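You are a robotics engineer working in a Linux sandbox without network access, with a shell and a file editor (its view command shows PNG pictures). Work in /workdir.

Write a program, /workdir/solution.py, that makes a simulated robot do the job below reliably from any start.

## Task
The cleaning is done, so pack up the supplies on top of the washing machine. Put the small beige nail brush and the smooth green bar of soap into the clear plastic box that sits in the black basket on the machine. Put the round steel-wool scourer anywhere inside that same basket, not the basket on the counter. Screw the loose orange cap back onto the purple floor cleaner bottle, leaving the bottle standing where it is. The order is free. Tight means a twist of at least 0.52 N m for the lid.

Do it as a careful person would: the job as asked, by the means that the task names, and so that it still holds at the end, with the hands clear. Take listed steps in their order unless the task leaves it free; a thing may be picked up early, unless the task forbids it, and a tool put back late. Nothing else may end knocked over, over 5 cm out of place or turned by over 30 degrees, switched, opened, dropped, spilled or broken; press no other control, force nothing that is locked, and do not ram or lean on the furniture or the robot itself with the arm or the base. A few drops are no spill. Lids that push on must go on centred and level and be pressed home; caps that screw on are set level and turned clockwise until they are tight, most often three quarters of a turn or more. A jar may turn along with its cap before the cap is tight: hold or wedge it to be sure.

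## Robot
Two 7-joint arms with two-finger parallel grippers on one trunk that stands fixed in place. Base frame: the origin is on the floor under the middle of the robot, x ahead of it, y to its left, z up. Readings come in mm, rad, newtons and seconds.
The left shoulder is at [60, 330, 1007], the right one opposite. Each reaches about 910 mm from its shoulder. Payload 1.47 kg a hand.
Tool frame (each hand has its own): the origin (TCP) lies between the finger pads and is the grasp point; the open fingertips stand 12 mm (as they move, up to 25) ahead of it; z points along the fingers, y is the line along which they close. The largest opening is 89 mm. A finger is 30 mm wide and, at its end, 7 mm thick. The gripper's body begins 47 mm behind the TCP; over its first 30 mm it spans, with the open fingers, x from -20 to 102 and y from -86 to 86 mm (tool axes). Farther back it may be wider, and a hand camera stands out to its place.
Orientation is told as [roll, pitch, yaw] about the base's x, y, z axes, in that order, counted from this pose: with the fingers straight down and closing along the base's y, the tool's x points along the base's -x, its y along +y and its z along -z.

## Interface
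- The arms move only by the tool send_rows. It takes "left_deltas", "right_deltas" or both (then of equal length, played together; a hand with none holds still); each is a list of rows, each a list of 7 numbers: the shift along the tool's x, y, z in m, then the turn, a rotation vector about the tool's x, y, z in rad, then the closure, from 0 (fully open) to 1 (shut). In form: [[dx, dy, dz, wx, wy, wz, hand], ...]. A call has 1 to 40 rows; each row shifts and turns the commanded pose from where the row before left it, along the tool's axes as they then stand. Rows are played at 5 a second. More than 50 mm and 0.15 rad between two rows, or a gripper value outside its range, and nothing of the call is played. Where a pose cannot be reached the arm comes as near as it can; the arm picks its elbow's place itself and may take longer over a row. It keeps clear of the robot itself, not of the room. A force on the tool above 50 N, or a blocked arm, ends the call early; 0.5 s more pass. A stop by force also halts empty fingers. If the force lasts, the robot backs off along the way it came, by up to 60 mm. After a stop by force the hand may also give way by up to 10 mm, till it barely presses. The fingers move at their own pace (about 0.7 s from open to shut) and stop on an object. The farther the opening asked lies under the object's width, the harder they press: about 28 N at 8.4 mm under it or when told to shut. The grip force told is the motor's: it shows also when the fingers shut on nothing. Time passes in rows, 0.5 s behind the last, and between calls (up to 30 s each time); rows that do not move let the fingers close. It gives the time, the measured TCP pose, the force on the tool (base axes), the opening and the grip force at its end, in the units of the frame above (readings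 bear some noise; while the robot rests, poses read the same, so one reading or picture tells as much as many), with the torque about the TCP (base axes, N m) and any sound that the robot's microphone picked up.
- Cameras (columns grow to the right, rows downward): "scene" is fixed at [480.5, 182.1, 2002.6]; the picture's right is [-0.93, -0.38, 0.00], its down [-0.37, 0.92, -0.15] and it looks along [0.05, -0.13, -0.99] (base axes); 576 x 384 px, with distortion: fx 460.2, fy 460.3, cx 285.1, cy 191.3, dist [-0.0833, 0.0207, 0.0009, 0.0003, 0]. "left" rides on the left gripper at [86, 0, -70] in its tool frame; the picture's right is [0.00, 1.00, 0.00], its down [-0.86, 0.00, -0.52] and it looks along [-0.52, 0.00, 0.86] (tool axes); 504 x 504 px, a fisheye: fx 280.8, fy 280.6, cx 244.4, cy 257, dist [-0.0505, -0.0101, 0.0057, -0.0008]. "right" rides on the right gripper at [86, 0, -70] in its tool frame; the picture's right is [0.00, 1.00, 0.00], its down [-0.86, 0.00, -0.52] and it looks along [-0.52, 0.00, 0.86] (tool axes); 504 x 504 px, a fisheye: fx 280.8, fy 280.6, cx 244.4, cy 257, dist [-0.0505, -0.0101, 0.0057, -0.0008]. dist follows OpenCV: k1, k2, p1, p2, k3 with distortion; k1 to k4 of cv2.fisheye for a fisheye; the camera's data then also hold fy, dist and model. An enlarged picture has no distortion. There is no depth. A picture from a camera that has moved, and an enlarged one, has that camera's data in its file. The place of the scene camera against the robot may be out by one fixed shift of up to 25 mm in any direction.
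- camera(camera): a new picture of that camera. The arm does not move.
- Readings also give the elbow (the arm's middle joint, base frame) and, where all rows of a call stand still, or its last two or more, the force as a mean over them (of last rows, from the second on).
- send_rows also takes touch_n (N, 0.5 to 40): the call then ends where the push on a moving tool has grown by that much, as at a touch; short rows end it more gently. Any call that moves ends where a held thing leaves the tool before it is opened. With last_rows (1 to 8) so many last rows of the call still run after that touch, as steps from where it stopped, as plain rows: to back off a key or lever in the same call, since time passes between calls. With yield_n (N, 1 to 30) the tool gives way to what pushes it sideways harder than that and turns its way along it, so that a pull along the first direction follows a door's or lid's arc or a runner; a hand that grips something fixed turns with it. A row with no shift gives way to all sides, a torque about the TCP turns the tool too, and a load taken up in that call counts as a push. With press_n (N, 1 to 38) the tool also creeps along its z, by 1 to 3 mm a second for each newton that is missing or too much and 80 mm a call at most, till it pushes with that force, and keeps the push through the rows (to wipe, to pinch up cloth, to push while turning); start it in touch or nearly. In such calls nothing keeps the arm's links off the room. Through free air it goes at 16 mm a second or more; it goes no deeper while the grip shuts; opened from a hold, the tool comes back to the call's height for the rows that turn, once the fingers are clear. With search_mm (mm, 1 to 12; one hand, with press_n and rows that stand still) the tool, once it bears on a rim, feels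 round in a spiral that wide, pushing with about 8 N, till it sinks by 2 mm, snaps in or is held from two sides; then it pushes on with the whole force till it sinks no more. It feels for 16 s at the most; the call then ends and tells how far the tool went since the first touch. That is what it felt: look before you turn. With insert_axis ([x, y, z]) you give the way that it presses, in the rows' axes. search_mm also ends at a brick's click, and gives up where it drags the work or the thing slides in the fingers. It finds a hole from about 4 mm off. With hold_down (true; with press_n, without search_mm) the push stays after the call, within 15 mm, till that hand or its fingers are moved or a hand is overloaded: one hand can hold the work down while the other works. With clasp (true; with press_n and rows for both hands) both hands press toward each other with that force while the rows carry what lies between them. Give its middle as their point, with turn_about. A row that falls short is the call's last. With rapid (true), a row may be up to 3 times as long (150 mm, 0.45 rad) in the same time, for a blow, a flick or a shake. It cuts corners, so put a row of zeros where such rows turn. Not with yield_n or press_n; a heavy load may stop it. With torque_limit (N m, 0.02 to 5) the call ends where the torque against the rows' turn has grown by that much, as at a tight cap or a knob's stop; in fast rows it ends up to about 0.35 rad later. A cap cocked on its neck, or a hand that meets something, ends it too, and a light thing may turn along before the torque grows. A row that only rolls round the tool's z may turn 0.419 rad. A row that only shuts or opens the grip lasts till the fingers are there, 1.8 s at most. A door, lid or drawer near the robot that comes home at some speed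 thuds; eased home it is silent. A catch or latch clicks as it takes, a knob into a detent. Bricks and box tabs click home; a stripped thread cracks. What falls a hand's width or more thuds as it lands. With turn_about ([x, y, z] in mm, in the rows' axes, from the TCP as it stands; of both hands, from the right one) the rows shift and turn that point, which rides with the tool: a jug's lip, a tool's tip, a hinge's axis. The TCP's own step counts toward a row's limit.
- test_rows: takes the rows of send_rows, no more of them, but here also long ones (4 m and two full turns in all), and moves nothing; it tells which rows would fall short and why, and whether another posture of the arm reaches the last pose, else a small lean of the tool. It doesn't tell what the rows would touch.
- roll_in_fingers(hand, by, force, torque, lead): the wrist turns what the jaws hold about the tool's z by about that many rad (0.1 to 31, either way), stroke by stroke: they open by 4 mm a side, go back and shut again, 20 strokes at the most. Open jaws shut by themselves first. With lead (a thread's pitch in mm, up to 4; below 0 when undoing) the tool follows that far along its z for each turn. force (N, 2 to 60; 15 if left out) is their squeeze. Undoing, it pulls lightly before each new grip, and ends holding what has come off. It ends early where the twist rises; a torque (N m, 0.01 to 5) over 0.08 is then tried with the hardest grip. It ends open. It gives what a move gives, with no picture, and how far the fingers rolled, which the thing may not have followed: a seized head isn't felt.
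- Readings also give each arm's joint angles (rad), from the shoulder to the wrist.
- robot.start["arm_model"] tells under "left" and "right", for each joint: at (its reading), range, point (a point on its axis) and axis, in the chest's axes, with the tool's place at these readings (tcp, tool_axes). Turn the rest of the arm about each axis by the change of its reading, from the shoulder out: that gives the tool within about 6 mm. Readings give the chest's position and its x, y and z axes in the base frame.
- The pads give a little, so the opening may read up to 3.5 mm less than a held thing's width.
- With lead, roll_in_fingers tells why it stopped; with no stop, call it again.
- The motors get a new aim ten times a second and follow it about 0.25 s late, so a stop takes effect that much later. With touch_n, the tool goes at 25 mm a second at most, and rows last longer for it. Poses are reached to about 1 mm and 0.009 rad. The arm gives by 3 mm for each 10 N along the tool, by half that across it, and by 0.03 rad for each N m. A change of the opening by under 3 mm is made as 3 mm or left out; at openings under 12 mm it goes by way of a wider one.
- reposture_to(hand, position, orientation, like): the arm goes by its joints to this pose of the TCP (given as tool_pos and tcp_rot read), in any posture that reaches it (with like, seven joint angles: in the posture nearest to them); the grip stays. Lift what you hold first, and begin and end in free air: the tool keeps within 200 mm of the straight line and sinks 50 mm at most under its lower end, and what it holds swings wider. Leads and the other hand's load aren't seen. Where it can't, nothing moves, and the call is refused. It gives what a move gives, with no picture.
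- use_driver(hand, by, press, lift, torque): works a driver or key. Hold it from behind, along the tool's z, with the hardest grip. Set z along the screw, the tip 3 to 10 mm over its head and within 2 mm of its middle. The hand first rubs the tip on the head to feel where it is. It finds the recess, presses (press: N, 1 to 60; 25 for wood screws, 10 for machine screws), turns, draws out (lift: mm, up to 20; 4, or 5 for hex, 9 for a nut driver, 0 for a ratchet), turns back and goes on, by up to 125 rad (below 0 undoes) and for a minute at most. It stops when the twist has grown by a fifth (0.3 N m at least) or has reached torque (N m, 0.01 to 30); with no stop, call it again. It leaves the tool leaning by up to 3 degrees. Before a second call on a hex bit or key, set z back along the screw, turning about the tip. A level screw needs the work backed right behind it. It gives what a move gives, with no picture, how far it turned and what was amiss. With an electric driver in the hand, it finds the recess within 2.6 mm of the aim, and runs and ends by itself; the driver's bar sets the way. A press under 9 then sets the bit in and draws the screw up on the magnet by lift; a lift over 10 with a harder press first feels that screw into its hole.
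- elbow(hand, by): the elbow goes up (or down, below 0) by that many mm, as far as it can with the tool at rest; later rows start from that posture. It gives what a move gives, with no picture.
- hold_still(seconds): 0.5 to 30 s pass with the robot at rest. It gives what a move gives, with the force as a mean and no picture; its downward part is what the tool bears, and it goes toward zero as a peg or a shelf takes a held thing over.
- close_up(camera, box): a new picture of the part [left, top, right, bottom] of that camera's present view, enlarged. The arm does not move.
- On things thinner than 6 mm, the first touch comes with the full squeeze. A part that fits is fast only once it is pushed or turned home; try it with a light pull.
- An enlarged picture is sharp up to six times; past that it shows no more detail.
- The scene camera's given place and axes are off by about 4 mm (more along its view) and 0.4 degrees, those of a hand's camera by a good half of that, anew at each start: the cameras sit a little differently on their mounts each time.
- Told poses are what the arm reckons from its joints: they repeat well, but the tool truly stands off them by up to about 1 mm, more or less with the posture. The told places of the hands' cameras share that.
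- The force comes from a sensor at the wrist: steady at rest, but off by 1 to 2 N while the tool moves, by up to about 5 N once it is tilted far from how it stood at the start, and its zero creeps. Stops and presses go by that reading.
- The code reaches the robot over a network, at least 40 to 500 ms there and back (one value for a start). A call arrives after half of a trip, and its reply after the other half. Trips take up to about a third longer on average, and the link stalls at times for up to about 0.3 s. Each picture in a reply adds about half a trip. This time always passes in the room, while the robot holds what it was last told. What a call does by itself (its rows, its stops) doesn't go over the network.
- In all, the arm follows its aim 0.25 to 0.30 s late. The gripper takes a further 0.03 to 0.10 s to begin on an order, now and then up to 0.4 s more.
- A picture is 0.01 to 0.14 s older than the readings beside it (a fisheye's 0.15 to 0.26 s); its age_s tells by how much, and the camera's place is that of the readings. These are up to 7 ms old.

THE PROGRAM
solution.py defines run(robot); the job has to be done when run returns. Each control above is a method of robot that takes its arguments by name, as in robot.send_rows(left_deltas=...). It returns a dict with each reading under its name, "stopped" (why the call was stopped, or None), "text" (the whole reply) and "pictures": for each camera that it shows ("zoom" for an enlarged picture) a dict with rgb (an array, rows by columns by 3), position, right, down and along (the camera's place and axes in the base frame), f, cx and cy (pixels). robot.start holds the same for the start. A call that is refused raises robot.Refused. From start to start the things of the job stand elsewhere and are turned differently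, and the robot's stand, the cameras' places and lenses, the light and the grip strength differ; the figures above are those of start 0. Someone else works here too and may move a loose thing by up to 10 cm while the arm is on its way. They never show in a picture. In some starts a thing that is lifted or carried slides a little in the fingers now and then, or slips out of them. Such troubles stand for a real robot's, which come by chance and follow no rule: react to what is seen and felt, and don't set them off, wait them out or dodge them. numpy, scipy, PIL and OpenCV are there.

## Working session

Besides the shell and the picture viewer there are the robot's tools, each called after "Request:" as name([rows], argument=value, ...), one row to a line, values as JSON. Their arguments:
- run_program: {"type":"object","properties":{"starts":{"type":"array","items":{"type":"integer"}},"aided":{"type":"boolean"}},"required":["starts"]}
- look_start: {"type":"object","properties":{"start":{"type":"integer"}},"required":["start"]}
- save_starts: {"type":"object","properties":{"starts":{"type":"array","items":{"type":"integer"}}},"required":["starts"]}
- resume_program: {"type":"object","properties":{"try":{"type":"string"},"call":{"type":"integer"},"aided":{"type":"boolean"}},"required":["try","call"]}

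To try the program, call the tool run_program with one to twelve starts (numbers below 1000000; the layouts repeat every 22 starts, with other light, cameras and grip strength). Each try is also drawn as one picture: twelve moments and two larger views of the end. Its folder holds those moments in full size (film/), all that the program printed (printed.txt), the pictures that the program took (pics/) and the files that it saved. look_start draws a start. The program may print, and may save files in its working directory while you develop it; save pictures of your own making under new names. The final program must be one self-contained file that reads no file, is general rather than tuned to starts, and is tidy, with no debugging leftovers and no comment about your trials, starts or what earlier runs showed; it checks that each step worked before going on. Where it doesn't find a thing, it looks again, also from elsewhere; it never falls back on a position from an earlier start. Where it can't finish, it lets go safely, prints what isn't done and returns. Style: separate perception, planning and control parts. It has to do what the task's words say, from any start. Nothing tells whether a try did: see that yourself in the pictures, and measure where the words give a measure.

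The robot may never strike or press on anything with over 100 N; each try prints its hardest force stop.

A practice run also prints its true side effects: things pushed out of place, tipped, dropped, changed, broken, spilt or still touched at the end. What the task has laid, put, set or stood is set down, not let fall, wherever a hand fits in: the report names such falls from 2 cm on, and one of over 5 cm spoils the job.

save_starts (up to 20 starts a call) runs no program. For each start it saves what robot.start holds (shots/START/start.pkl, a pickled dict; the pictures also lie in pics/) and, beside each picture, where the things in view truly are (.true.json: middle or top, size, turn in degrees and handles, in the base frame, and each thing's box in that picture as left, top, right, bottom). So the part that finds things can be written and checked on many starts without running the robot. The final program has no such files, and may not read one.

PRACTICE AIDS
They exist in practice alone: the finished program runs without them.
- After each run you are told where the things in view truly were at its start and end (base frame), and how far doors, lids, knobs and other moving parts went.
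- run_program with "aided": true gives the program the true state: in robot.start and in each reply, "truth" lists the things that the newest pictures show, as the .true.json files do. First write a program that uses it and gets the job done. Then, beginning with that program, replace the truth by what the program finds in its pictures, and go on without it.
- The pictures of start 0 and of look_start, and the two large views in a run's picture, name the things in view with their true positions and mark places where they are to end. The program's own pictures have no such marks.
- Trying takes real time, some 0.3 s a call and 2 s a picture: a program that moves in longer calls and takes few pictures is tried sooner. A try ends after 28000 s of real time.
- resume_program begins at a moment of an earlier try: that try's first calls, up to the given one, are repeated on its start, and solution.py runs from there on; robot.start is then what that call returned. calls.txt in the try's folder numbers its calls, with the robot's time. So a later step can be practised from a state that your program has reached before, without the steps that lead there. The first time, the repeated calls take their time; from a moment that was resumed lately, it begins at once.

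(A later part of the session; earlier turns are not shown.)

```bash
cd /workdir && ls && cat build.sh && wc -l src/*.py && cat dev/drop.py && cat dev/log.py && cat dev/rec.sh && ls runs | tail -30
```

```text
__pycache__
build.sh
dev
keep
pics
probe.sh
runs
shots
solution.py
src
start0
tab.py
#!/bin/bash
# build.sh [dev file ...]: solution.py from src (plus dev additions)
cd /workdir; cat src/*.py "$@" > solution.py; python3 -m py_compile solution.py && wc -l solution.py
    28 src/a_head.py
    50 src/b_things.py
   140 src/c_geometry.py
   167 src/d1_view.py
   295 src/d2_find.py
   191 src/d3_eyes.py
   148 src/e1_kinematics.py
   236 src/e2_world.py
   292 src/e3_carry.py
    97 src/e4_bottle.py
    97 src/f1_control.py
   286 src/f2_skills.py
   213 src/z_run.py
  2240 total


# ---- dev: let go of things in mid-carry (ordinary opening of the fingers) to practise recovery
_DROPS={'cap':1,'brush':2,'soap':1}
_place2,_hold2,_tip2=Hands.place,Hands.hold_bottle,Job.set_right
def _drop(s,hand):
    g=s.grips.get(hand)
    if not g or not _LEFT.get(g.name) or _LEFT.get('tipping'): return
    _LEFT[g.name]-=1; rng=np.random.default_rng(int(abs(s.world.box.x)*1000+_L.n)); b=s.body; p,R=b.pose(hand); sp=s.space(hand); w=s.world
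    others=[v for k,v in w.things.items() if not w.in_basket(v.xy)]; stack=g.name!='cap' and others and rng.random()<.5
    for k in range(400):
        A=Rotation.from_rotvec(rng.normal(0,.45,3)*(1,1,.5)).as_matrix()@R; h=rng.uniform(900,1010)
        f=others[rng.integers(len(others))].point(*rng.normal(0,18,2),h) if stack and k<200 else w.machine.point(rng.uniform(-220,120),rng.uniform(-170,170),h)
        q=f-A@g.middle
        (path,),(good,)=sp.arm.trace(b.joints(hand)[None],[(q,A)]); foot=f*(1,1,0)
        if good and sp.hand_gap(*sp.arm.tool(path[1:]),g.balls(25)).min()>8 and sp.arm_gap(path,g.balls()).min()>0 and w.top_gap(foot[None])[0]<-50 and w.gap((foot+930*Z)[None],['top',*SHAPES])[0]>45 and not w.in_basket(f[:2]): b.glide(hand,[(q,A)],20); break
    try: b.set_opening(hand,b.width(hand)+25)
    except Trouble: pass
    b.call('hold_still',seconds=2.0); b.glide(hand,[(p,R)],20); r=b.call('camera',camera='scene'); t=[t for t in r['truth'] if t['name']==_NAMES[g.name]]
    _print('DROP',g.name,[(x['centre'],x.get('tilt')) for x in t]); _log('DROP',g.name,[(x['centre'],x.get('tilt')) for x in t])
    raise Trouble('dropped')
def _p(s,hand,f): _drop(s,hand); return _place2(s,hand,f)
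def _h(s,hand): _drop(s,hand); return _hold2(s,hand)
def _t(s,p):
    _LEFT['tipping']=1
    try: return _tip2(s,p)
    finally: _LEFT['tipping']=0
Hands.place,Hands.hold_bottle,Job.set_right=_p,_h,_t
_run3=run
def run(robot):
    global _LEFT; _LEFT=dict(_DROPS); _run3(robot)


# ---- dev logging (not part of the final program)
import pickle, time as _time, traceback
np.set_printoptions(precision=1, suppress=True, linewidth=200)
_NAMES={'soap':'bar of soap','brush':'nail brush','scourer':'steel scourer','cap':'lid','box':'clear box','basket':'spare basket','bottle':'cleaner bottle'}
class _L:
    f=None; truth={}; n=0; t=0; pics=[]; st=None; moves=[]; job=None; last=None
def _log(*a):
    print(*a,file=_L.f,flush=True)
def _err(name,p):
    t=_L.truth.get(_NAMES[name])
    if p is None: return 'None'
    s='(%.0f %.0f %.0f)'%(p.x,p.y,np.degrees(p.yaw))
    if t is None: return s
    c=t.get('centre',t.get('top'))
    return s+' err (%.0f %.0f %.0f)%s'%(p.x-c[0],p.y-c[1],0 if name in('cap','scourer') else np.degrees(wrap(p.yaw-np.radians(t['yaw']),np.pi)),' tilt %s z %.0f'%(t.get('tilt'),c[2]))
def _note(r):
    for t in r.get('truth') or []:
        o=_L.truth.get(t['name']); _L.truth[t['name']]=t
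        if o and t['name'] in _NAMES.values() and _L.job:
            a,b=(np.array(x.get('centre',x.get('top'))) for x in(o,t)); n=[k for k in _NAMES if _NAMES[k]==t['name']][0]
            if np.linalg.norm(a-b)>6 and (n not in SHAPES or n in _L.job.world.things and a[2]<880 and b[2]<880): _log('  ** MOVED',n,a,b,o.get('yaw'),t.get('yaw'),t.get('tilt'))
class _Rob:
    def __init__(s,r): s.r=r; s.start=r.start; s.Refused=r.Refused; _note(r.start)
    def __getattr__(s,c):
        def f(**k):
            try: r=getattr(s.r,c)(**k)
            except s.Refused as e: _log('  REFUSED',c,e,k.get('hand'),np.round(k.get('like',0),2).tolist()); raise
            _L.n+=1; _note(r); _L.t=r.get('time_s',_L.t)
            if c in('camera','close_up'):
                _L.pics.append(dict(n=_L.n,c=c,k=k,truth=r.get('truth'),st=_L.st))
                if r['stopped']: _log('  pic stopped',r['stopped'])
                return r
            _L.st={a:b for a,b in r.items() if a not in('pictures','truth')}; _L.moves.append(dict(n=_L.n,c=c,k=k,st=_L.st))
            h=k.get('hand') or ('left' if 'left_deltas' in k else 'right')
            o={a:b for a,b in k.items() if a in('touch_n','press_n','search_mm','torque_limit')}
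            _log('  #%d t%.0f %s %s %s'%(_L.n,_L.t,c[:6],h[0],o or ''),np.array(r[h+'_tool_pos']),'w',r[h+'_gripper_width'],r[h+'_finger_force'],'F',r[h+'_wrist_force'],r[h+'_ft_torque'][2],(r['stopped'] or '').replace('the force on the tool changed by as much as was asked','TOUCH').split('; the commanded')[0][:150],*[l for l in r['text'].split('\n') if l.startswith(('fingers','strokes','sound'))or 'first touch' in l])
            return r
        return f
def _trace(cls,name,show=None):
    g=getattr(cls,name) if cls else globals()[name]
    def f(*a,**k):
        t=_time.process_time()
        if not show: _log(name.upper(),*[x if isinstance(x,(str,list)) else '%s %.0f'%(x.name,np.degrees(np.arcsin(x.axes[2,0]))) if isinstance(x,Grip) else x if isinstance(x,float) else '' for x in a[1:]])
        r=g(*a,**k)
        if show: _log('   ',name,show(r,*a),'%.1fs'%(_time.process_time()-t) if _time.process_time()-t>1 else '')
        return r
    setattr(cls,name,f) if cls else globals().__setitem__(name,f)
def _held(r,e,h,g):
    p,R=e.body.pose(h); t=_L.truth.get(_NAMES[g.name]); s='%s change %s %.1f shift %.1f'%(g.name,r.foot-g.foot,np.degrees(rotation_between(g.axes,r.axes)[1]),e.cameras[h].shift[0])
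    return s+(' err %s tilt %s'%(r.middle-R.T@(np.array(t['centre'])-p),t.get('tilt')) if t else '')
for _n in('pick','place','hold_bottle','seat_cap','tighten_cap','recover','rest'): _trace(Hands,_n)
_trace(Job,'seek')
_trace(Eyes,'find',lambda r,e,c,n,b=0:'%s by %s #%d %s'%(n,c.name,_L.n,_err(n,getattr(e.world,n) if n in('box','bottle') else e.world.things[n]) if r>b else 'NOT FOUND'))
_trace(Eyes,'check_grip',_held)
_trace(Eyes,'check_bottle',lambda r,e:_err('bottle',e.world.bottle))
_trace(Eyes,'aim_cap',lambda r,e,h,g:'%s %s'%(r,_L.truth.get('lid',{}).get('tilt')))
_trace(Eyes,'cap_on_neck',lambda r,e,h:'%s %s'%(r,_L.truth.get('lid')))
_trace(Hands,'wind',lambda r,*a:'%.2f %.2f'%r)
for _n in('fit_thing','fit_scourer','fit_held','fit_level'): _trace(None,_n,lambda r,*a:'%.2f %s'%(r[0],'(%.0f %.0f)'%(r[1].x,r[1].y) if isinstance(r[1],Place) else ''))
_trace(None,'plan_grip',lambda r,sp,n,*a:'%s %s %s'%(n,sp.arm.hand,r and '%.0f'%np.degrees(np.arcsin(r.axes[2,0]))))
def _lie(name,p):
    t=_L.truth.get(_NAMES[name]); s='pitch %.0f roll %.0f yaw %.0f z %.0f'%(*np.degrees([p.pitch,p.roll,p.yaw]),p.z)
    return s+(' err %s tilt %.0f true %s'%((p.point(0,0,p.z+SHAPES[name].height/2)-t['centre']).round(),np.degrees(np.arccos(np.cos(p.pitch)*np.cos(p.roll))),t.get('tilt')) if t else '')
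_trace(None,'fit_tumbled',lambda r,v,n,g:'%s %d views #%d share %.2f %s'%(n,len(v),_L.n,r[0],_lie(n,r[1])))
_trace(Job,'set_aside'); _trace(Hands,'inspect',lambda r,*a:'done')
_travel=Hands.travel
def _tr(s,hand,reaches):
    try: return _travel(s,hand,reaches)
    except NoWay:
        _log('  NOWAY',hand,len(reaches)); import dataclasses
        pickle.dump(dict(world=dataclasses.asdict(s.world),st={a:b for a,b in s.body.readings.items() if a not in('pictures','truth')},grips={h:vars(g) for h,g in s.grips.items()},hand=hand,reaches=[vars(r) for r in reaches]),open('noway_%d.pkl'%_L.n,'wb')); raise
Hands.travel=_tr
_work=Job.work
def _w(s): _L.job=s; return _work(s)
Job.work=_w
_run=run
_print=print
def print(*a,**k):
    if 'file' in k or _L.last!=a: _print(*a,**k)
    if 'file' not in k:
        _L.last=a
        _print('!!',*a,file=_L.f,flush=True)
        import sys
        if sys.exc_info()[0] and not isinstance(sys.exc_info()[1],Trouble): _print(traceback.format_exc(),file=_L.f,flush=True); _print('EXCEPTION',sys.exc_info()[0])
def run(robot):
    _L.f=open('log.txt','w'); _L.truth={}; _L.job=None; _L.n=0; _L.pics=[]; _L.moves=[]; _L.st={a:b for a,b in robot.start.items() if a not in('pictures','truth')}
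    try: _run(_Rob(robot))
    finally:
        pickle.dump(_L.pics,open('meta.pkl','wb')); pickle.dump(_L.moves,open('moves.pkl','wb')); _print('calls',_L.n,'time',_L.t)
#!/bin/bash
# rec.sh RUN: recovery events
for d in /workdir/runs/*$1*; do echo "== $(basename $d)"; grep -E "^DROP|^!!|3 views|^SET_A|^PICK|Error" $d/log.txt | grep -v "dropped\|screwed on with" | cut -c1-130 | sed 's/^ *//'; done
024_start158
024_start160
024_start162
025_start1000
025_start1001
025_start1002
025_start1003
025_start1004
025_start1005
025_start1006
025_start1007
025_start1008
025_start1009
025_start1010
025_start1011
026_start164
026_start165
026_start166
026_start167
026_start168
026_start169
027_start165
027_start167
027_start169
028_start170
028_start171
028_start172
028_start173
028_start174
028_start175
```

```bash
cd /workdir && cat src/f2_skills.py src/z_run.py
```

```text
# ======================================================================================
# Control: the hands' skills
# ======================================================================================

LOOKS = 4               # how often a way in is planned anew because a look shows a change
SQUEEZE = 12.0          # how far under a thing's width the opening is asked
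BOTTLE_THICKNESS = 60.0
THREAD_PITCH, MOST_STROKES = 3.0, 8
# Twists in N m: over the first the cap binds, the second is aimed at, and the third will do where the fingers slip.
BINDING_TWIST, FULL_TWIST, LEAST_TWIST = 0.25, 0.75, 0.58
GRIP_STIFFNESS = 2.4    # N m for each rad by which the twist grows once the cap binds
MOST_WINDING = 0.8      # how far one grip turns on a cap that binds
LEAST_RUN = 1.5         # a cap that binds sooner than this sits cocked


class Hands:
    """What the arms can do. It knows what each hand holds, and the way out for a hand that has gone in among the things."""

    def __init__(self, body, eyes):
        self.body, self.eyes, self.world = body, eyes, eyes.world
        self.grips, self.exits = {}, {}
        self.resting = set()
        self.laid = set()       # the things that lie where a hand has set them down
        self.cap_run = None     # how far the cap has been turned on the neck; None while it is not there

    def space(self, hand):
        return Space(self.world, self.body.arms[hand], self.body.balls(OTHER[hand]))

    def travel(self, hand, reaches):
        """Go through free air to the entry of the first reach that there is a way to, and give that reach."""
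        body, grip, space = self.body, self.grips.get(hand), self.space(hand)
        if reaches and not grip and reaches[0].opening < body.width(hand) - 3:
            body.set_opening(hand, reaches[0].opening)
        balls = grip.balls() if grip else hand_balls(body.width(hand))
        entries = np.reshape([reach.entry for reach in reaches], (-1, 7))
        free = np.flatnonzero((space.arm_gap(entries, balls) > -4) & (space.hand_gap(*space.arm.tool(entries), balls) > 3)) if reaches else []
        for reach in (reaches[k] for k in (*free[:4], *free[4::len(free) // 8 + 1])):
            route = Router(space, body.joints(hand), reach.entry, balls, over_machine=bool(grip)).route()
            if route:
                self.resting.discard(hand)
                if all(body.repose(hand, q) for q in route):
                    return reach
        raise NoWay(f"the {hand} arm finds no way")

    def rest(self, hand):
        if hand not in self.resting:
            self.travel(hand, plan_rests(self.space(hand)))
            self.resting.add(hand)

    def enter(self, hand, reach, aim, ignore):
        """Follow a reach up to its last leg; before each leg aim() looks and corrects its stops. Gives the last stop, or None."""
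        entry = self.body.pose(hand)
        self.exits[hand] = (reach.opening, [entry])
        for leg in range(len(reach.stops)):
            stops = aim()
            balls = self.grips[hand].balls(RELEASE_PLAY) if hand in self.grips else hand_balls(reach.opening)
            if not can_follow(self.space(hand), reach, self.body.joints(hand), stops, balls, ignore):
                self.withdraw(hand)
                return None
            if hand not in self.grips and abs(self.body.width(hand) - reach.opening) > 3:
                self.body.set_opening(hand, reach.opening)
            self.exits[hand] = (reach.opening, stops[-2::-1] + [entry])
            self.body.glide(hand, stops[:-1])
        return stops[-1]

    def withdraw(self, hand):
        """Come out the way the hand went in; a hand that is not to carry anything lets go first."""
        if hand in self.exits:
            opening, way = self.exits[hand]
            if hand not in self.grips:
                self.body.set_opening(hand, *np.linspace(self.body.width(hand), opening, 4)[1:])
            height = self.body.pose(hand)[0][2]
            self.body.glide(hand, [stop for stop in way[:-1] if stop[0][2] > height] + way[-1:])
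            del self.exits[hand]

    def recover(self):
        """After a trouble: note what has been lost, and get the hands out from among the things, the last one in first."""
        self.body.call("hold_still", may_stop=True, seconds=1.0)
        self.grips = {hand: grip for hand, grip in self.grips.items() if self.body.squeezes(hand)}
        for hand in list(self.exits)[::-1]:
            self.withdraw(hand)

    def require_load(self, hand):
        if not self.body.squeezes(hand):
            raise Trouble(f"the {self.grips[hand].name} has slipped out of the fingers")

    def inspect(self, hand, name, reaches):
        """Take a close look at a thing from several sides, and at the things next to it, which it may have pushed."""
        camera, place, views = self.eyes.cameras[hand], self.world.things[name], []
        for stop in self.travel(hand, reaches).stops:
            self.body.glide(hand, [stop], step=20.0)
            camera.look()
            views.append(camera.close_up(place.point(0, 0, place.z + 15), SHAPES[name].length / 2 + 45))
        self.eyes.note_lie(name, views)
        for other in self.eyes.missing([other for other in self.world.neighbours(name) if other not in self.laid]):
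            del self.world.things[other]

    def pick(self, hand, grip):
        name, body, world = grip.name, self.body, self.world

        def aim():
            if name in self.eyes.missing([name] + ["bottle"] * (apart(planned, world.bottle) < 250), [hand]):
                del world.things[name]
                raise Trouble(f"the {name} is no longer there")
            return [moved_with(stop, planned, world.things[name]) for stop in reach.stops]

        for _ in range(LOOKS):
            planned = world.things[name]
            reach = self.travel(hand, plan_picks(self.space(hand), grip, body.joints(hand)))
            if goal := self.enter(hand, reach, aim, [name, *world.things_under(planned.z)]):
                break
        else:
            raise Trouble(f"there is no room to take the {name}")
        short = body.feel(hand, *goal, step=5.0)
        if short > 6:
            raise Trouble(f"the fingers met something on their way down to the {name}")
        if short:
            body.glide(hand, [(goal[0] + (short + 2) * Z, goal[1])])
        width = SHAPES[name].width
        if name == "scourer":
            # it bulges in the grip: rising meanwhile keeps it from pressing on a button beneath
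            body.set_opening(hand, width + 2)
            body.set_opening(hand, 68, 60, 52, 44, rise=6.0)
        else:
            body.set_opening(hand, width - SQUEEZE)
        if not body.squeezes(hand) or body.width(hand) > width + 6:
            raise Trouble(f"the fingers did not get hold of the {name}")
        self.grips[hand] = grip.closed_on(world.things.pop(name), goal[1])
        self.laid.discard(name)
        self.withdraw(hand)
        self.require_load(hand)

    def place(self, hand, find_spots):
        """Set the held thing down on one of the spots that find_spots(world, name) gives."""
        name, body, world, camera = self.grips[hand].name, self.body, self.world, self.eyes.cameras[hand]

        def aim():
            self.require_load(hand)
            camera.look()
            self.grips[hand] = self.eyes.check_grip(hand, self.grips[hand])
            if world.in_basket(spots[0, :2]) and not self.eyes.find(camera, "box") and body.pose(hand)[0][2] > BASKET_RIM_Z:
                raise Trouble("the box is no longer there")
            return [self.grips[hand].tool_poses(*moved_with(grip.thing_pose(*stop), box, world.box)) for stop in reach.stops]

        for _ in range(LOOKS):
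            grip, box, spots = self.grips[hand], world.box, find_spots(world, name)
            task = self.space(hand), grip, spots, body.joints(hand)
            reach = self.travel(hand, plan_placings(*task) or plan_placings(*task, TILTS))
            if goal := self.enter(hand, reach, aim, world.things_under(spots[0, 2])):
                break
        else:
            raise Trouble(f"there is no room to set the {name} down")
        short = body.feel(hand, goal[0] + 36 * unit(goal[0] - body.pose(hand)[0]), goal[1]) - 36
        self.require_load(hand)
        if short > 14:
            raise Trouble(f"the {name} met something on its way down")
        world.things[name] = replace(self.grips.pop(hand).released(*body.pose(hand)), z=spots[0, 2])
        self.laid.add(name)
        self.withdraw(hand)

    def let_go(self, hand):
        """Where there is no way to a free spot: lower the held thing till it touches, and leave it there."""
        position, axes = self.body.pose(hand)
        self.exits[hand] = (SHAPES[self.grips[hand].name].width + RELEASE_PLAY, [(position, axes)])
        if not self.body.feel(hand, np.r_[position[:2], TOP_Z], axes):
            raise Trouble("there is nothing here to set a thing down on")
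        del self.grips[hand]
        self.withdraw(hand)

    def hold_bottle(self, hand):
        """Bring a hand over the bottle's neck, and let the other one take hold of the bottle."""
        holder, body, world = OTHER[hand], self.body, self.world

        def aim():
            self.eyes.check_bottle()
            return [moved_with(stop, planned, world.bottle) for stop in hold.stops]

        barred = []
        for _ in range(LOOKS + 1):
            self.rest(holder)
            planned = world.bottle
            pairs = plan_capping(world, self.grips.get(hand, Grip.planned("cap", 0.0)), body.arms[hand], body.arms[holder])
            hovers = dict.fromkeys(screwing for _, screwing, _ in pairs)
            hover = self.travel(hand, [hover for hover in hovers if all(joint_distance(hover.entry, q) > 0.3 for q in barred)])
            if self.eyes.missing(["bottle"], [hand, "scene", holder]):
                raise Trouble("the bottle is no longer there")
            if apart(planned, world.bottle) > 10 or abs(twist(planned, world.bottle)) > 0.2:
                continue
            try:
                hold = self.travel(holder, [hold for _, screwing, hold in pairs if screwing is hover])
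            except NoWay:
                barred.append(hover.entry)
                continue
            if goal := self.enter(holder, hold, aim, []):
                break
        else:
            raise Trouble("there is no room to hold the bottle")
        if body.feel(holder, *goal, step=5.0) > 15:
            raise Trouble("the fingers met something on their way to the bottle")
        body.set_opening(holder, BOTTLE_THICKNESS + 8)
        body.set_opening(holder, 0.0)
        if not body.squeezes(holder) or abs(body.width(holder) - BOTTLE_THICKNESS) > 8:
            raise Trouble("the fingers did not get hold of the bottle")
        self.exits[hand] = (hover.opening, [body.pose(hand)])

    def seat_cap(self, hand):
        """Set the held cap level on the neck, let it go there, and bring the fingers upright round it."""
        body, grip, (opening, (hover,)) = self.body, self.grips[hand], self.exits[hand]
        yaw = place_of(*grip.thing_pose(*hover), NECK_Z).yaw

        def seated():
            self.require_load(hand)
            return grip.thing_pose(*body.pose(hand))[0][2] < NECK_Z - CAP_SINK + 5

        for _ in range(2):
            self.require_load(hand)
            position, axes = grip.tool_poses(np.r_[self.eyes.aim_cap(hand, grip), NECK_Z + 8], turn(Z, yaw))
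            body.glide(hand, [(position + 20 * Z, axes), (position, axes)])
            self.exits[hand] = (opening, [(position + 20 * Z, axes), hover])
            self.cap_run = 0.0
            body.feel(hand, position - (CAP_SINK + 16) * Z, axes)
            for search in ({}, {"search_mm": 5}):
                if not seated():
                    body.press_down(hand, **search)
            if seated():
                break
            body.glide(hand, self.exits[hand][1])
        else:
            raise Trouble("the cap does not go onto the neck")
        x, y, _ = self.grips.pop(hand).thing_pose(*body.pose(hand))[0]
        body.set_opening(hand, opening)
        body.glide(hand, [(np.array([x, y, SCREWING_Z]), tool_axes(yaw))], step=4.0)

    def surround_cap(self, hand):
        """Bring the open fingers down round a cap that already sits on the neck."""
        body, cap = self.body, self.eyes.cap_on_neck(hand)
        if cap is None:
            self.cap_run = None
            raise Trouble("the cap is no longer on the bottle")
        axes = body.pose(hand)[1]
        body.set_opening(hand, SCREWING_OPENING)
        body.glide(hand, [(cap.point(0, 0, SCREWING_Z + 40), axes)])
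        if body.feel(hand, cap.point(0, 0, SCREWING_Z), axes) > 3:
            raise Trouble("the fingers met something on their way round the cap")

    def wind(self, hand, aim):
        """Grip the cap and turn it for one stroke, in steps that cannot overshoot the twist aimed at; gives the angle and the twist."""
        body, turned, bound, twist, stiffness = self.body, 0.0, 0.0, 0.0, GRIP_STIFFNESS
        idle, bottle_width = body.torque(hand), body.width(OTHER[hand])
        body.set_opening(hand, 0.0)
        if abs(body.width(hand) - SHAPES["cap"].width) > 3.5:
            if body.squeezes(hand):
                self.grips[hand] = Grip.planned("cap", 0.0)
            raise Trouble("the cap does not sit level on the neck")
        while twist < aim and turned < STROKE - 0.02 and bound < MOST_WINDING:
            angle = min((FULL_TWIST + 0.1 - max(twist, 0.0)) / stiffness, 0.12 + 2 * turned, STROKE - turned)
            body.roll(hand, angle, 0.08, THREAD_PITCH * (twist < BINDING_TWIST))
            before, twist = twist, body.torque(hand) - idle
            stiffness = max(stiffness, (twist - before) / angle)
            turned += angle
            bound += angle * (twist > BINDING_TWIST)
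            self.cap_run += angle
            if body.width(OTHER[hand]) > max(bottle_width, BOTTLE_THICKNESS) + 2.5:
                raise Trouble("the bottle turns in the fingers that hold it")
        return turned, twist

    def tighten_cap(self, hand):
        """Turn the cap, grip after grip, till it is tight, and give the twist; one that sits cocked is taken off again."""
        body, (position, axes), near_misses = self.body, self.body.pose(hand), 0
        self.exits[hand] = (SCREWING_OPENING, [(position + (CAP_HOVER + CAP_SINK) * Z, axes)])
        body.roll(hand, -STROKE / 2, 0.14)
        for _ in range(MOST_STROKES):
            turned, twist = self.wind(hand, FULL_TWIST if self.cap_run > LEAST_RUN else 1.5 * BINDING_TWIST)
            if twist > 1.5 * BINDING_TWIST and self.cap_run <= LEAST_RUN:
                body.roll(hand, -turned, 0.08, THREAD_PITCH)
                self.grips[hand] = Grip.planned("cap", 0.0)
                raise Trouble("the cap sits cocked on the neck")
            body.set_opening(hand, SCREWING_OPENING)
            near_misses += twist > LEAST_TWIST
            if twist >= FULL_TWIST or near_misses > 1:
                body.roll(hand, STROKE / 2 - turned, 0.14)
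                return twist
            body.roll(hand, -turned, 0.14)
        raise Trouble("the cap does not get tight")


# ======================================================================================
# The job
# ======================================================================================

GOALS = {"cap": "the cap is not screwed tight on the bottle", "soap": "the soap is not in the box",
         "brush": "the nail brush is not in the box", "scourer": "the scourer is not in the basket"}
ROUNDS, ATTEMPTS, TIPPINGS = 2, 6, 5
FAULTS = (Trouble, ArithmeticError, LookupError, ValueError, cv2.error)     # the others may come of a picture that makes no sense
LOOKOUTS = ((-150, -150), (-150, 150), (100, -150), (100, 150))    # on the machine's top


class Job:
    """The steps of the job, each of them checked and, where it went wrong, tried again."""

    def __init__(self, robot):
        self.body = Body(robot)
        self.eyes = Eyes(self.body)
        self.hands, self.world = Hands(self.body, self.eyes), self.eyes.world
        self.troubled = False

    def nearest_hands(self, place):
        return sorted(HANDS, key=lambda hand: np.linalg.norm(self.body.arms[hand].shoulder[:2] - place.xy))

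    def seek(self, names, cameras=None):
        """Look from where the cameras are, then with the arms out of the way, then from over each part of the machine."""
        names = self.eyes.missing(names, cameras)
        free = [hand for hand in HANDS if hand not in self.hands.grips]
        if names:
            for hand in free:
                self.hands.rest(hand)
            names = self.eyes.missing(names)
        for place in (self.world.machine.shifted(*lookout) for lookout in LOOKOUTS):
            for hand in [hand for hand in self.nearest_hands(place) if hand in free][:1] if names else []:
                lookouts = plan_lookouts(self.hands.space(hand), place.point(0, 0, TOP_Z), self.body.joints(hand))
                if lookouts:
                    self.hands.travel(hand, lookouts)
                    names = self.eyes.missing(names, [hand])
                    self.hands.rest(hand)
        if names:
            raise Trouble(f"the {' and the '.join(names)} cannot be found")

    def inspect(self, name):
        """Tell which way up a thing lies, with the nearest hand that has room for a close look."""
        place, hands = self.world.things[name], self.hands
        for hand in self.nearest_hands(place):
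            hands.rest(OTHER[hand])
            if reaches := plan_inspections(hands.space(hand), place.point(0, 0, place.z + 15), self.body.joints(hand)):
                hands.inspect(hand, name, reaches)
                return

    def locate(self, name):
        """Know where a thing lies and, if that is in doubt, which way up."""
        if name in self.eyes.doubted or name not in self.world.things:
            self.world.things.pop(name, None)
            self.seek([name])
        if name in self.eyes.doubted:
            self.inspect(name)
            self.eyes.doubted.remove(name)

    def free_spots(self, world, name):
        return free_spots(world, name, [arm.shoulder for arm in self.body.arms.values()])

    def take(self, name, hands, choose):
        """Pick a thing up with the first of the hands for which choose(hand) has a grip; gives that hand, or None."""
        for hand in hands:
            if grip := choose(hand):
                self.hands.rest(OTHER[hand])
                self.hands.pick(hand, grip)
                return hand
        return None

    def grip_for(self, name, find_spots, pitches=PITCHES):
        return lambda hand: plan_grip(Space(self.world, self.body.arms[hand]), name, find_spots(self.world, name), pitches)

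    def set_aside(self, name, pitch=0.0):
        """Bring a thing to a free spot on the machine and set it down there at this pitch; tells whether a hand could."""
        place = self.world.things[name]

        def spots(world, name):
            """A cap on its side is best taken up again with its top toward the machine's front."""
            return tipped(self.free_spots(world, name), name, pitch, world.machine.yaw + np.pi + place.roll)

        pitches = TIPPING_PITCHES if name == "cap" and not place.upright else PITCHES
        hand = self.take(name, self.nearest_hands(place), self.grip_for(name, spots, pitches))
        if hand:
            self.hands.place(hand, spots)
            if place.upright:
                self.seek([name], [hand, "scene"])
            else:
                self.inspect(name)
        return bool(hand)

    def set_right(self, name):
        """Set a thing that has tumbled down anew till it lies well. A cap that is upside down goes by way of its side."""
        for _ in range(TIPPINGS):
            place = self.world.things[name]
            if place.upright or name != "cap" and not place.on_its_side:
                return
            pitches = [0.0] if name != "cap" else [np.pi / 2, 0.0] if place.roll else [0.0, np.pi / 2]
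            if not any(self.set_aside(name, pitch) for pitch in pitches):
                break
        raise Trouble(f"the {name} cannot be set the right way up")

    def fetch(self, name, goal, choose):
        """Get a thing into a hand that can bring it to its goal. If need be it is first set aside, or else what is in the way."""
        hand = self.take(name, self.nearest_hands(goal), choose)
        if not hand and any(map(self.set_aside, [name, *self.world.neighbours(name)])):
            hand = self.take(name, self.nearest_hands(goal), choose)
        if not hand:
            del self.world.things[name]
            raise Trouble(f"neither hand can take the {name}")
        return hand

    def empty_hands(self):
        for hand in list(self.hands.grips):
            self.hands.rest(OTHER[hand])
            self.hands.place(hand, self.free_spots)

    def packed(self, name):
        place = self.world.things.get(name)
        return place is not None and (self.world.in_basket if name == "scourer" else self.world.in_box)(place.xy)

    def pack(self, name):
        """Bring a thing to its place. One that has fallen in there may lie anyhow, and is set down anew."""
        if name in self.hands.laid and self.packed(name):
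            return
        self.locate(name)
        choose = self.grip_for(name, packing_spots)
        if self.packed(name) and not any(map(choose, HANDS)):
            print(f"The {name} fell into its place, and neither hand can take it there to set it down.")
            return
        self.set_right(name)
        hand = self.fetch(name, self.world.box, choose)
        self.hands.place(hand, packing_spots)
        self.eyes.missing([name], [hand, "scene"])
        if not self.packed(name):
            raise Trouble(GOALS[name])

    def screw_cap_on(self):
        arms, hands, world = self.body.arms, self.hands, self.world
        if "cap" in world.things or hands.cap_run is None:
            self.locate("cap")
            self.set_right("cap")
            hand = self.fetch("cap", world.bottle, lambda hand: plan_cap_grip(world, arms[hand], arms[OTHER[hand]]))
            hands.hold_bottle(hand)
            hands.seat_cap(hand)
        else:
            hand = max(self.nearest_hands(world.bottle),
                       key=lambda hand: bool(plan_capping(world, Grip.planned("cap", 0.0), arms[hand], arms[OTHER[hand]])))
            hands.hold_bottle(hand)
            hands.surround_cap(hand)
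        print(f"The cap is screwed on with {hands.tighten_cap(hand):.2f} N m.")
        hands.withdraw(hand)
        hands.withdraw(OTHER[hand])

    def attempt(self, step, *arguments):
        """Try a step till it works, from a safe state each time; tells whether it did."""
        for _ in range(ATTEMPTS):
            try:
                if self.troubled:
                    self.hands.recover()
                step(*arguments)
                self.troubled = False
                return True
            except FAULTS as trouble:
                print(f"Trouble: {trouble}")
                self.troubled = True
        return False

    def do(self, name):
        self.eyes.missing(["box", "bottle"], ["scene"])
        self.empty_hands()
        try:
            if name == "cap":
                self.screw_cap_on()
            else:
                self.pack(name)
        except FAULTS:
            self.eyes.doubted |= {name, *(SHAPES.keys() - self.world.things.keys())} - {"scourer"}
            raise

    def finish(self):
        for hand in HANDS:
            if hand in self.hands.grips:
                self.hands.let_go(hand)
            self.hands.rest(hand)

    def survey(self):
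        """Take a first look at everything; what seems to be packed already is looked for again when its turn comes."""
        self.eyes.missing(["box"], ["scene"])
        self.eyes.missing(["bottle", *SHAPES])
        self.seek([name for name in ("box", "bottle") if getattr(self.world, name) is None])
        self.world.things = {name: place for name, place in self.world.things.items() if not self.world.in_basket(place.xy)}

    def work(self):
        """Do all that can be done; gives the names of what is left."""
        left = list(GOALS)
        for _ in range(ROUNDS if self.attempt(self.survey) else 0):
            left = [name for name in left if not self.attempt(self.do, name)]
        self.attempt(self.empty_hands)
        self.attempt(self.finish)
        return left


def run(robot):
    try:
        left = Job(robot).work()
    except FAULTS as trouble:
        print(f"Trouble: {trouble}")
        left = list(GOALS)
    print("Not done: " + "; ".join(GOALS[name] for name in left) if left else "All is packed, and the cap is tight.")
```

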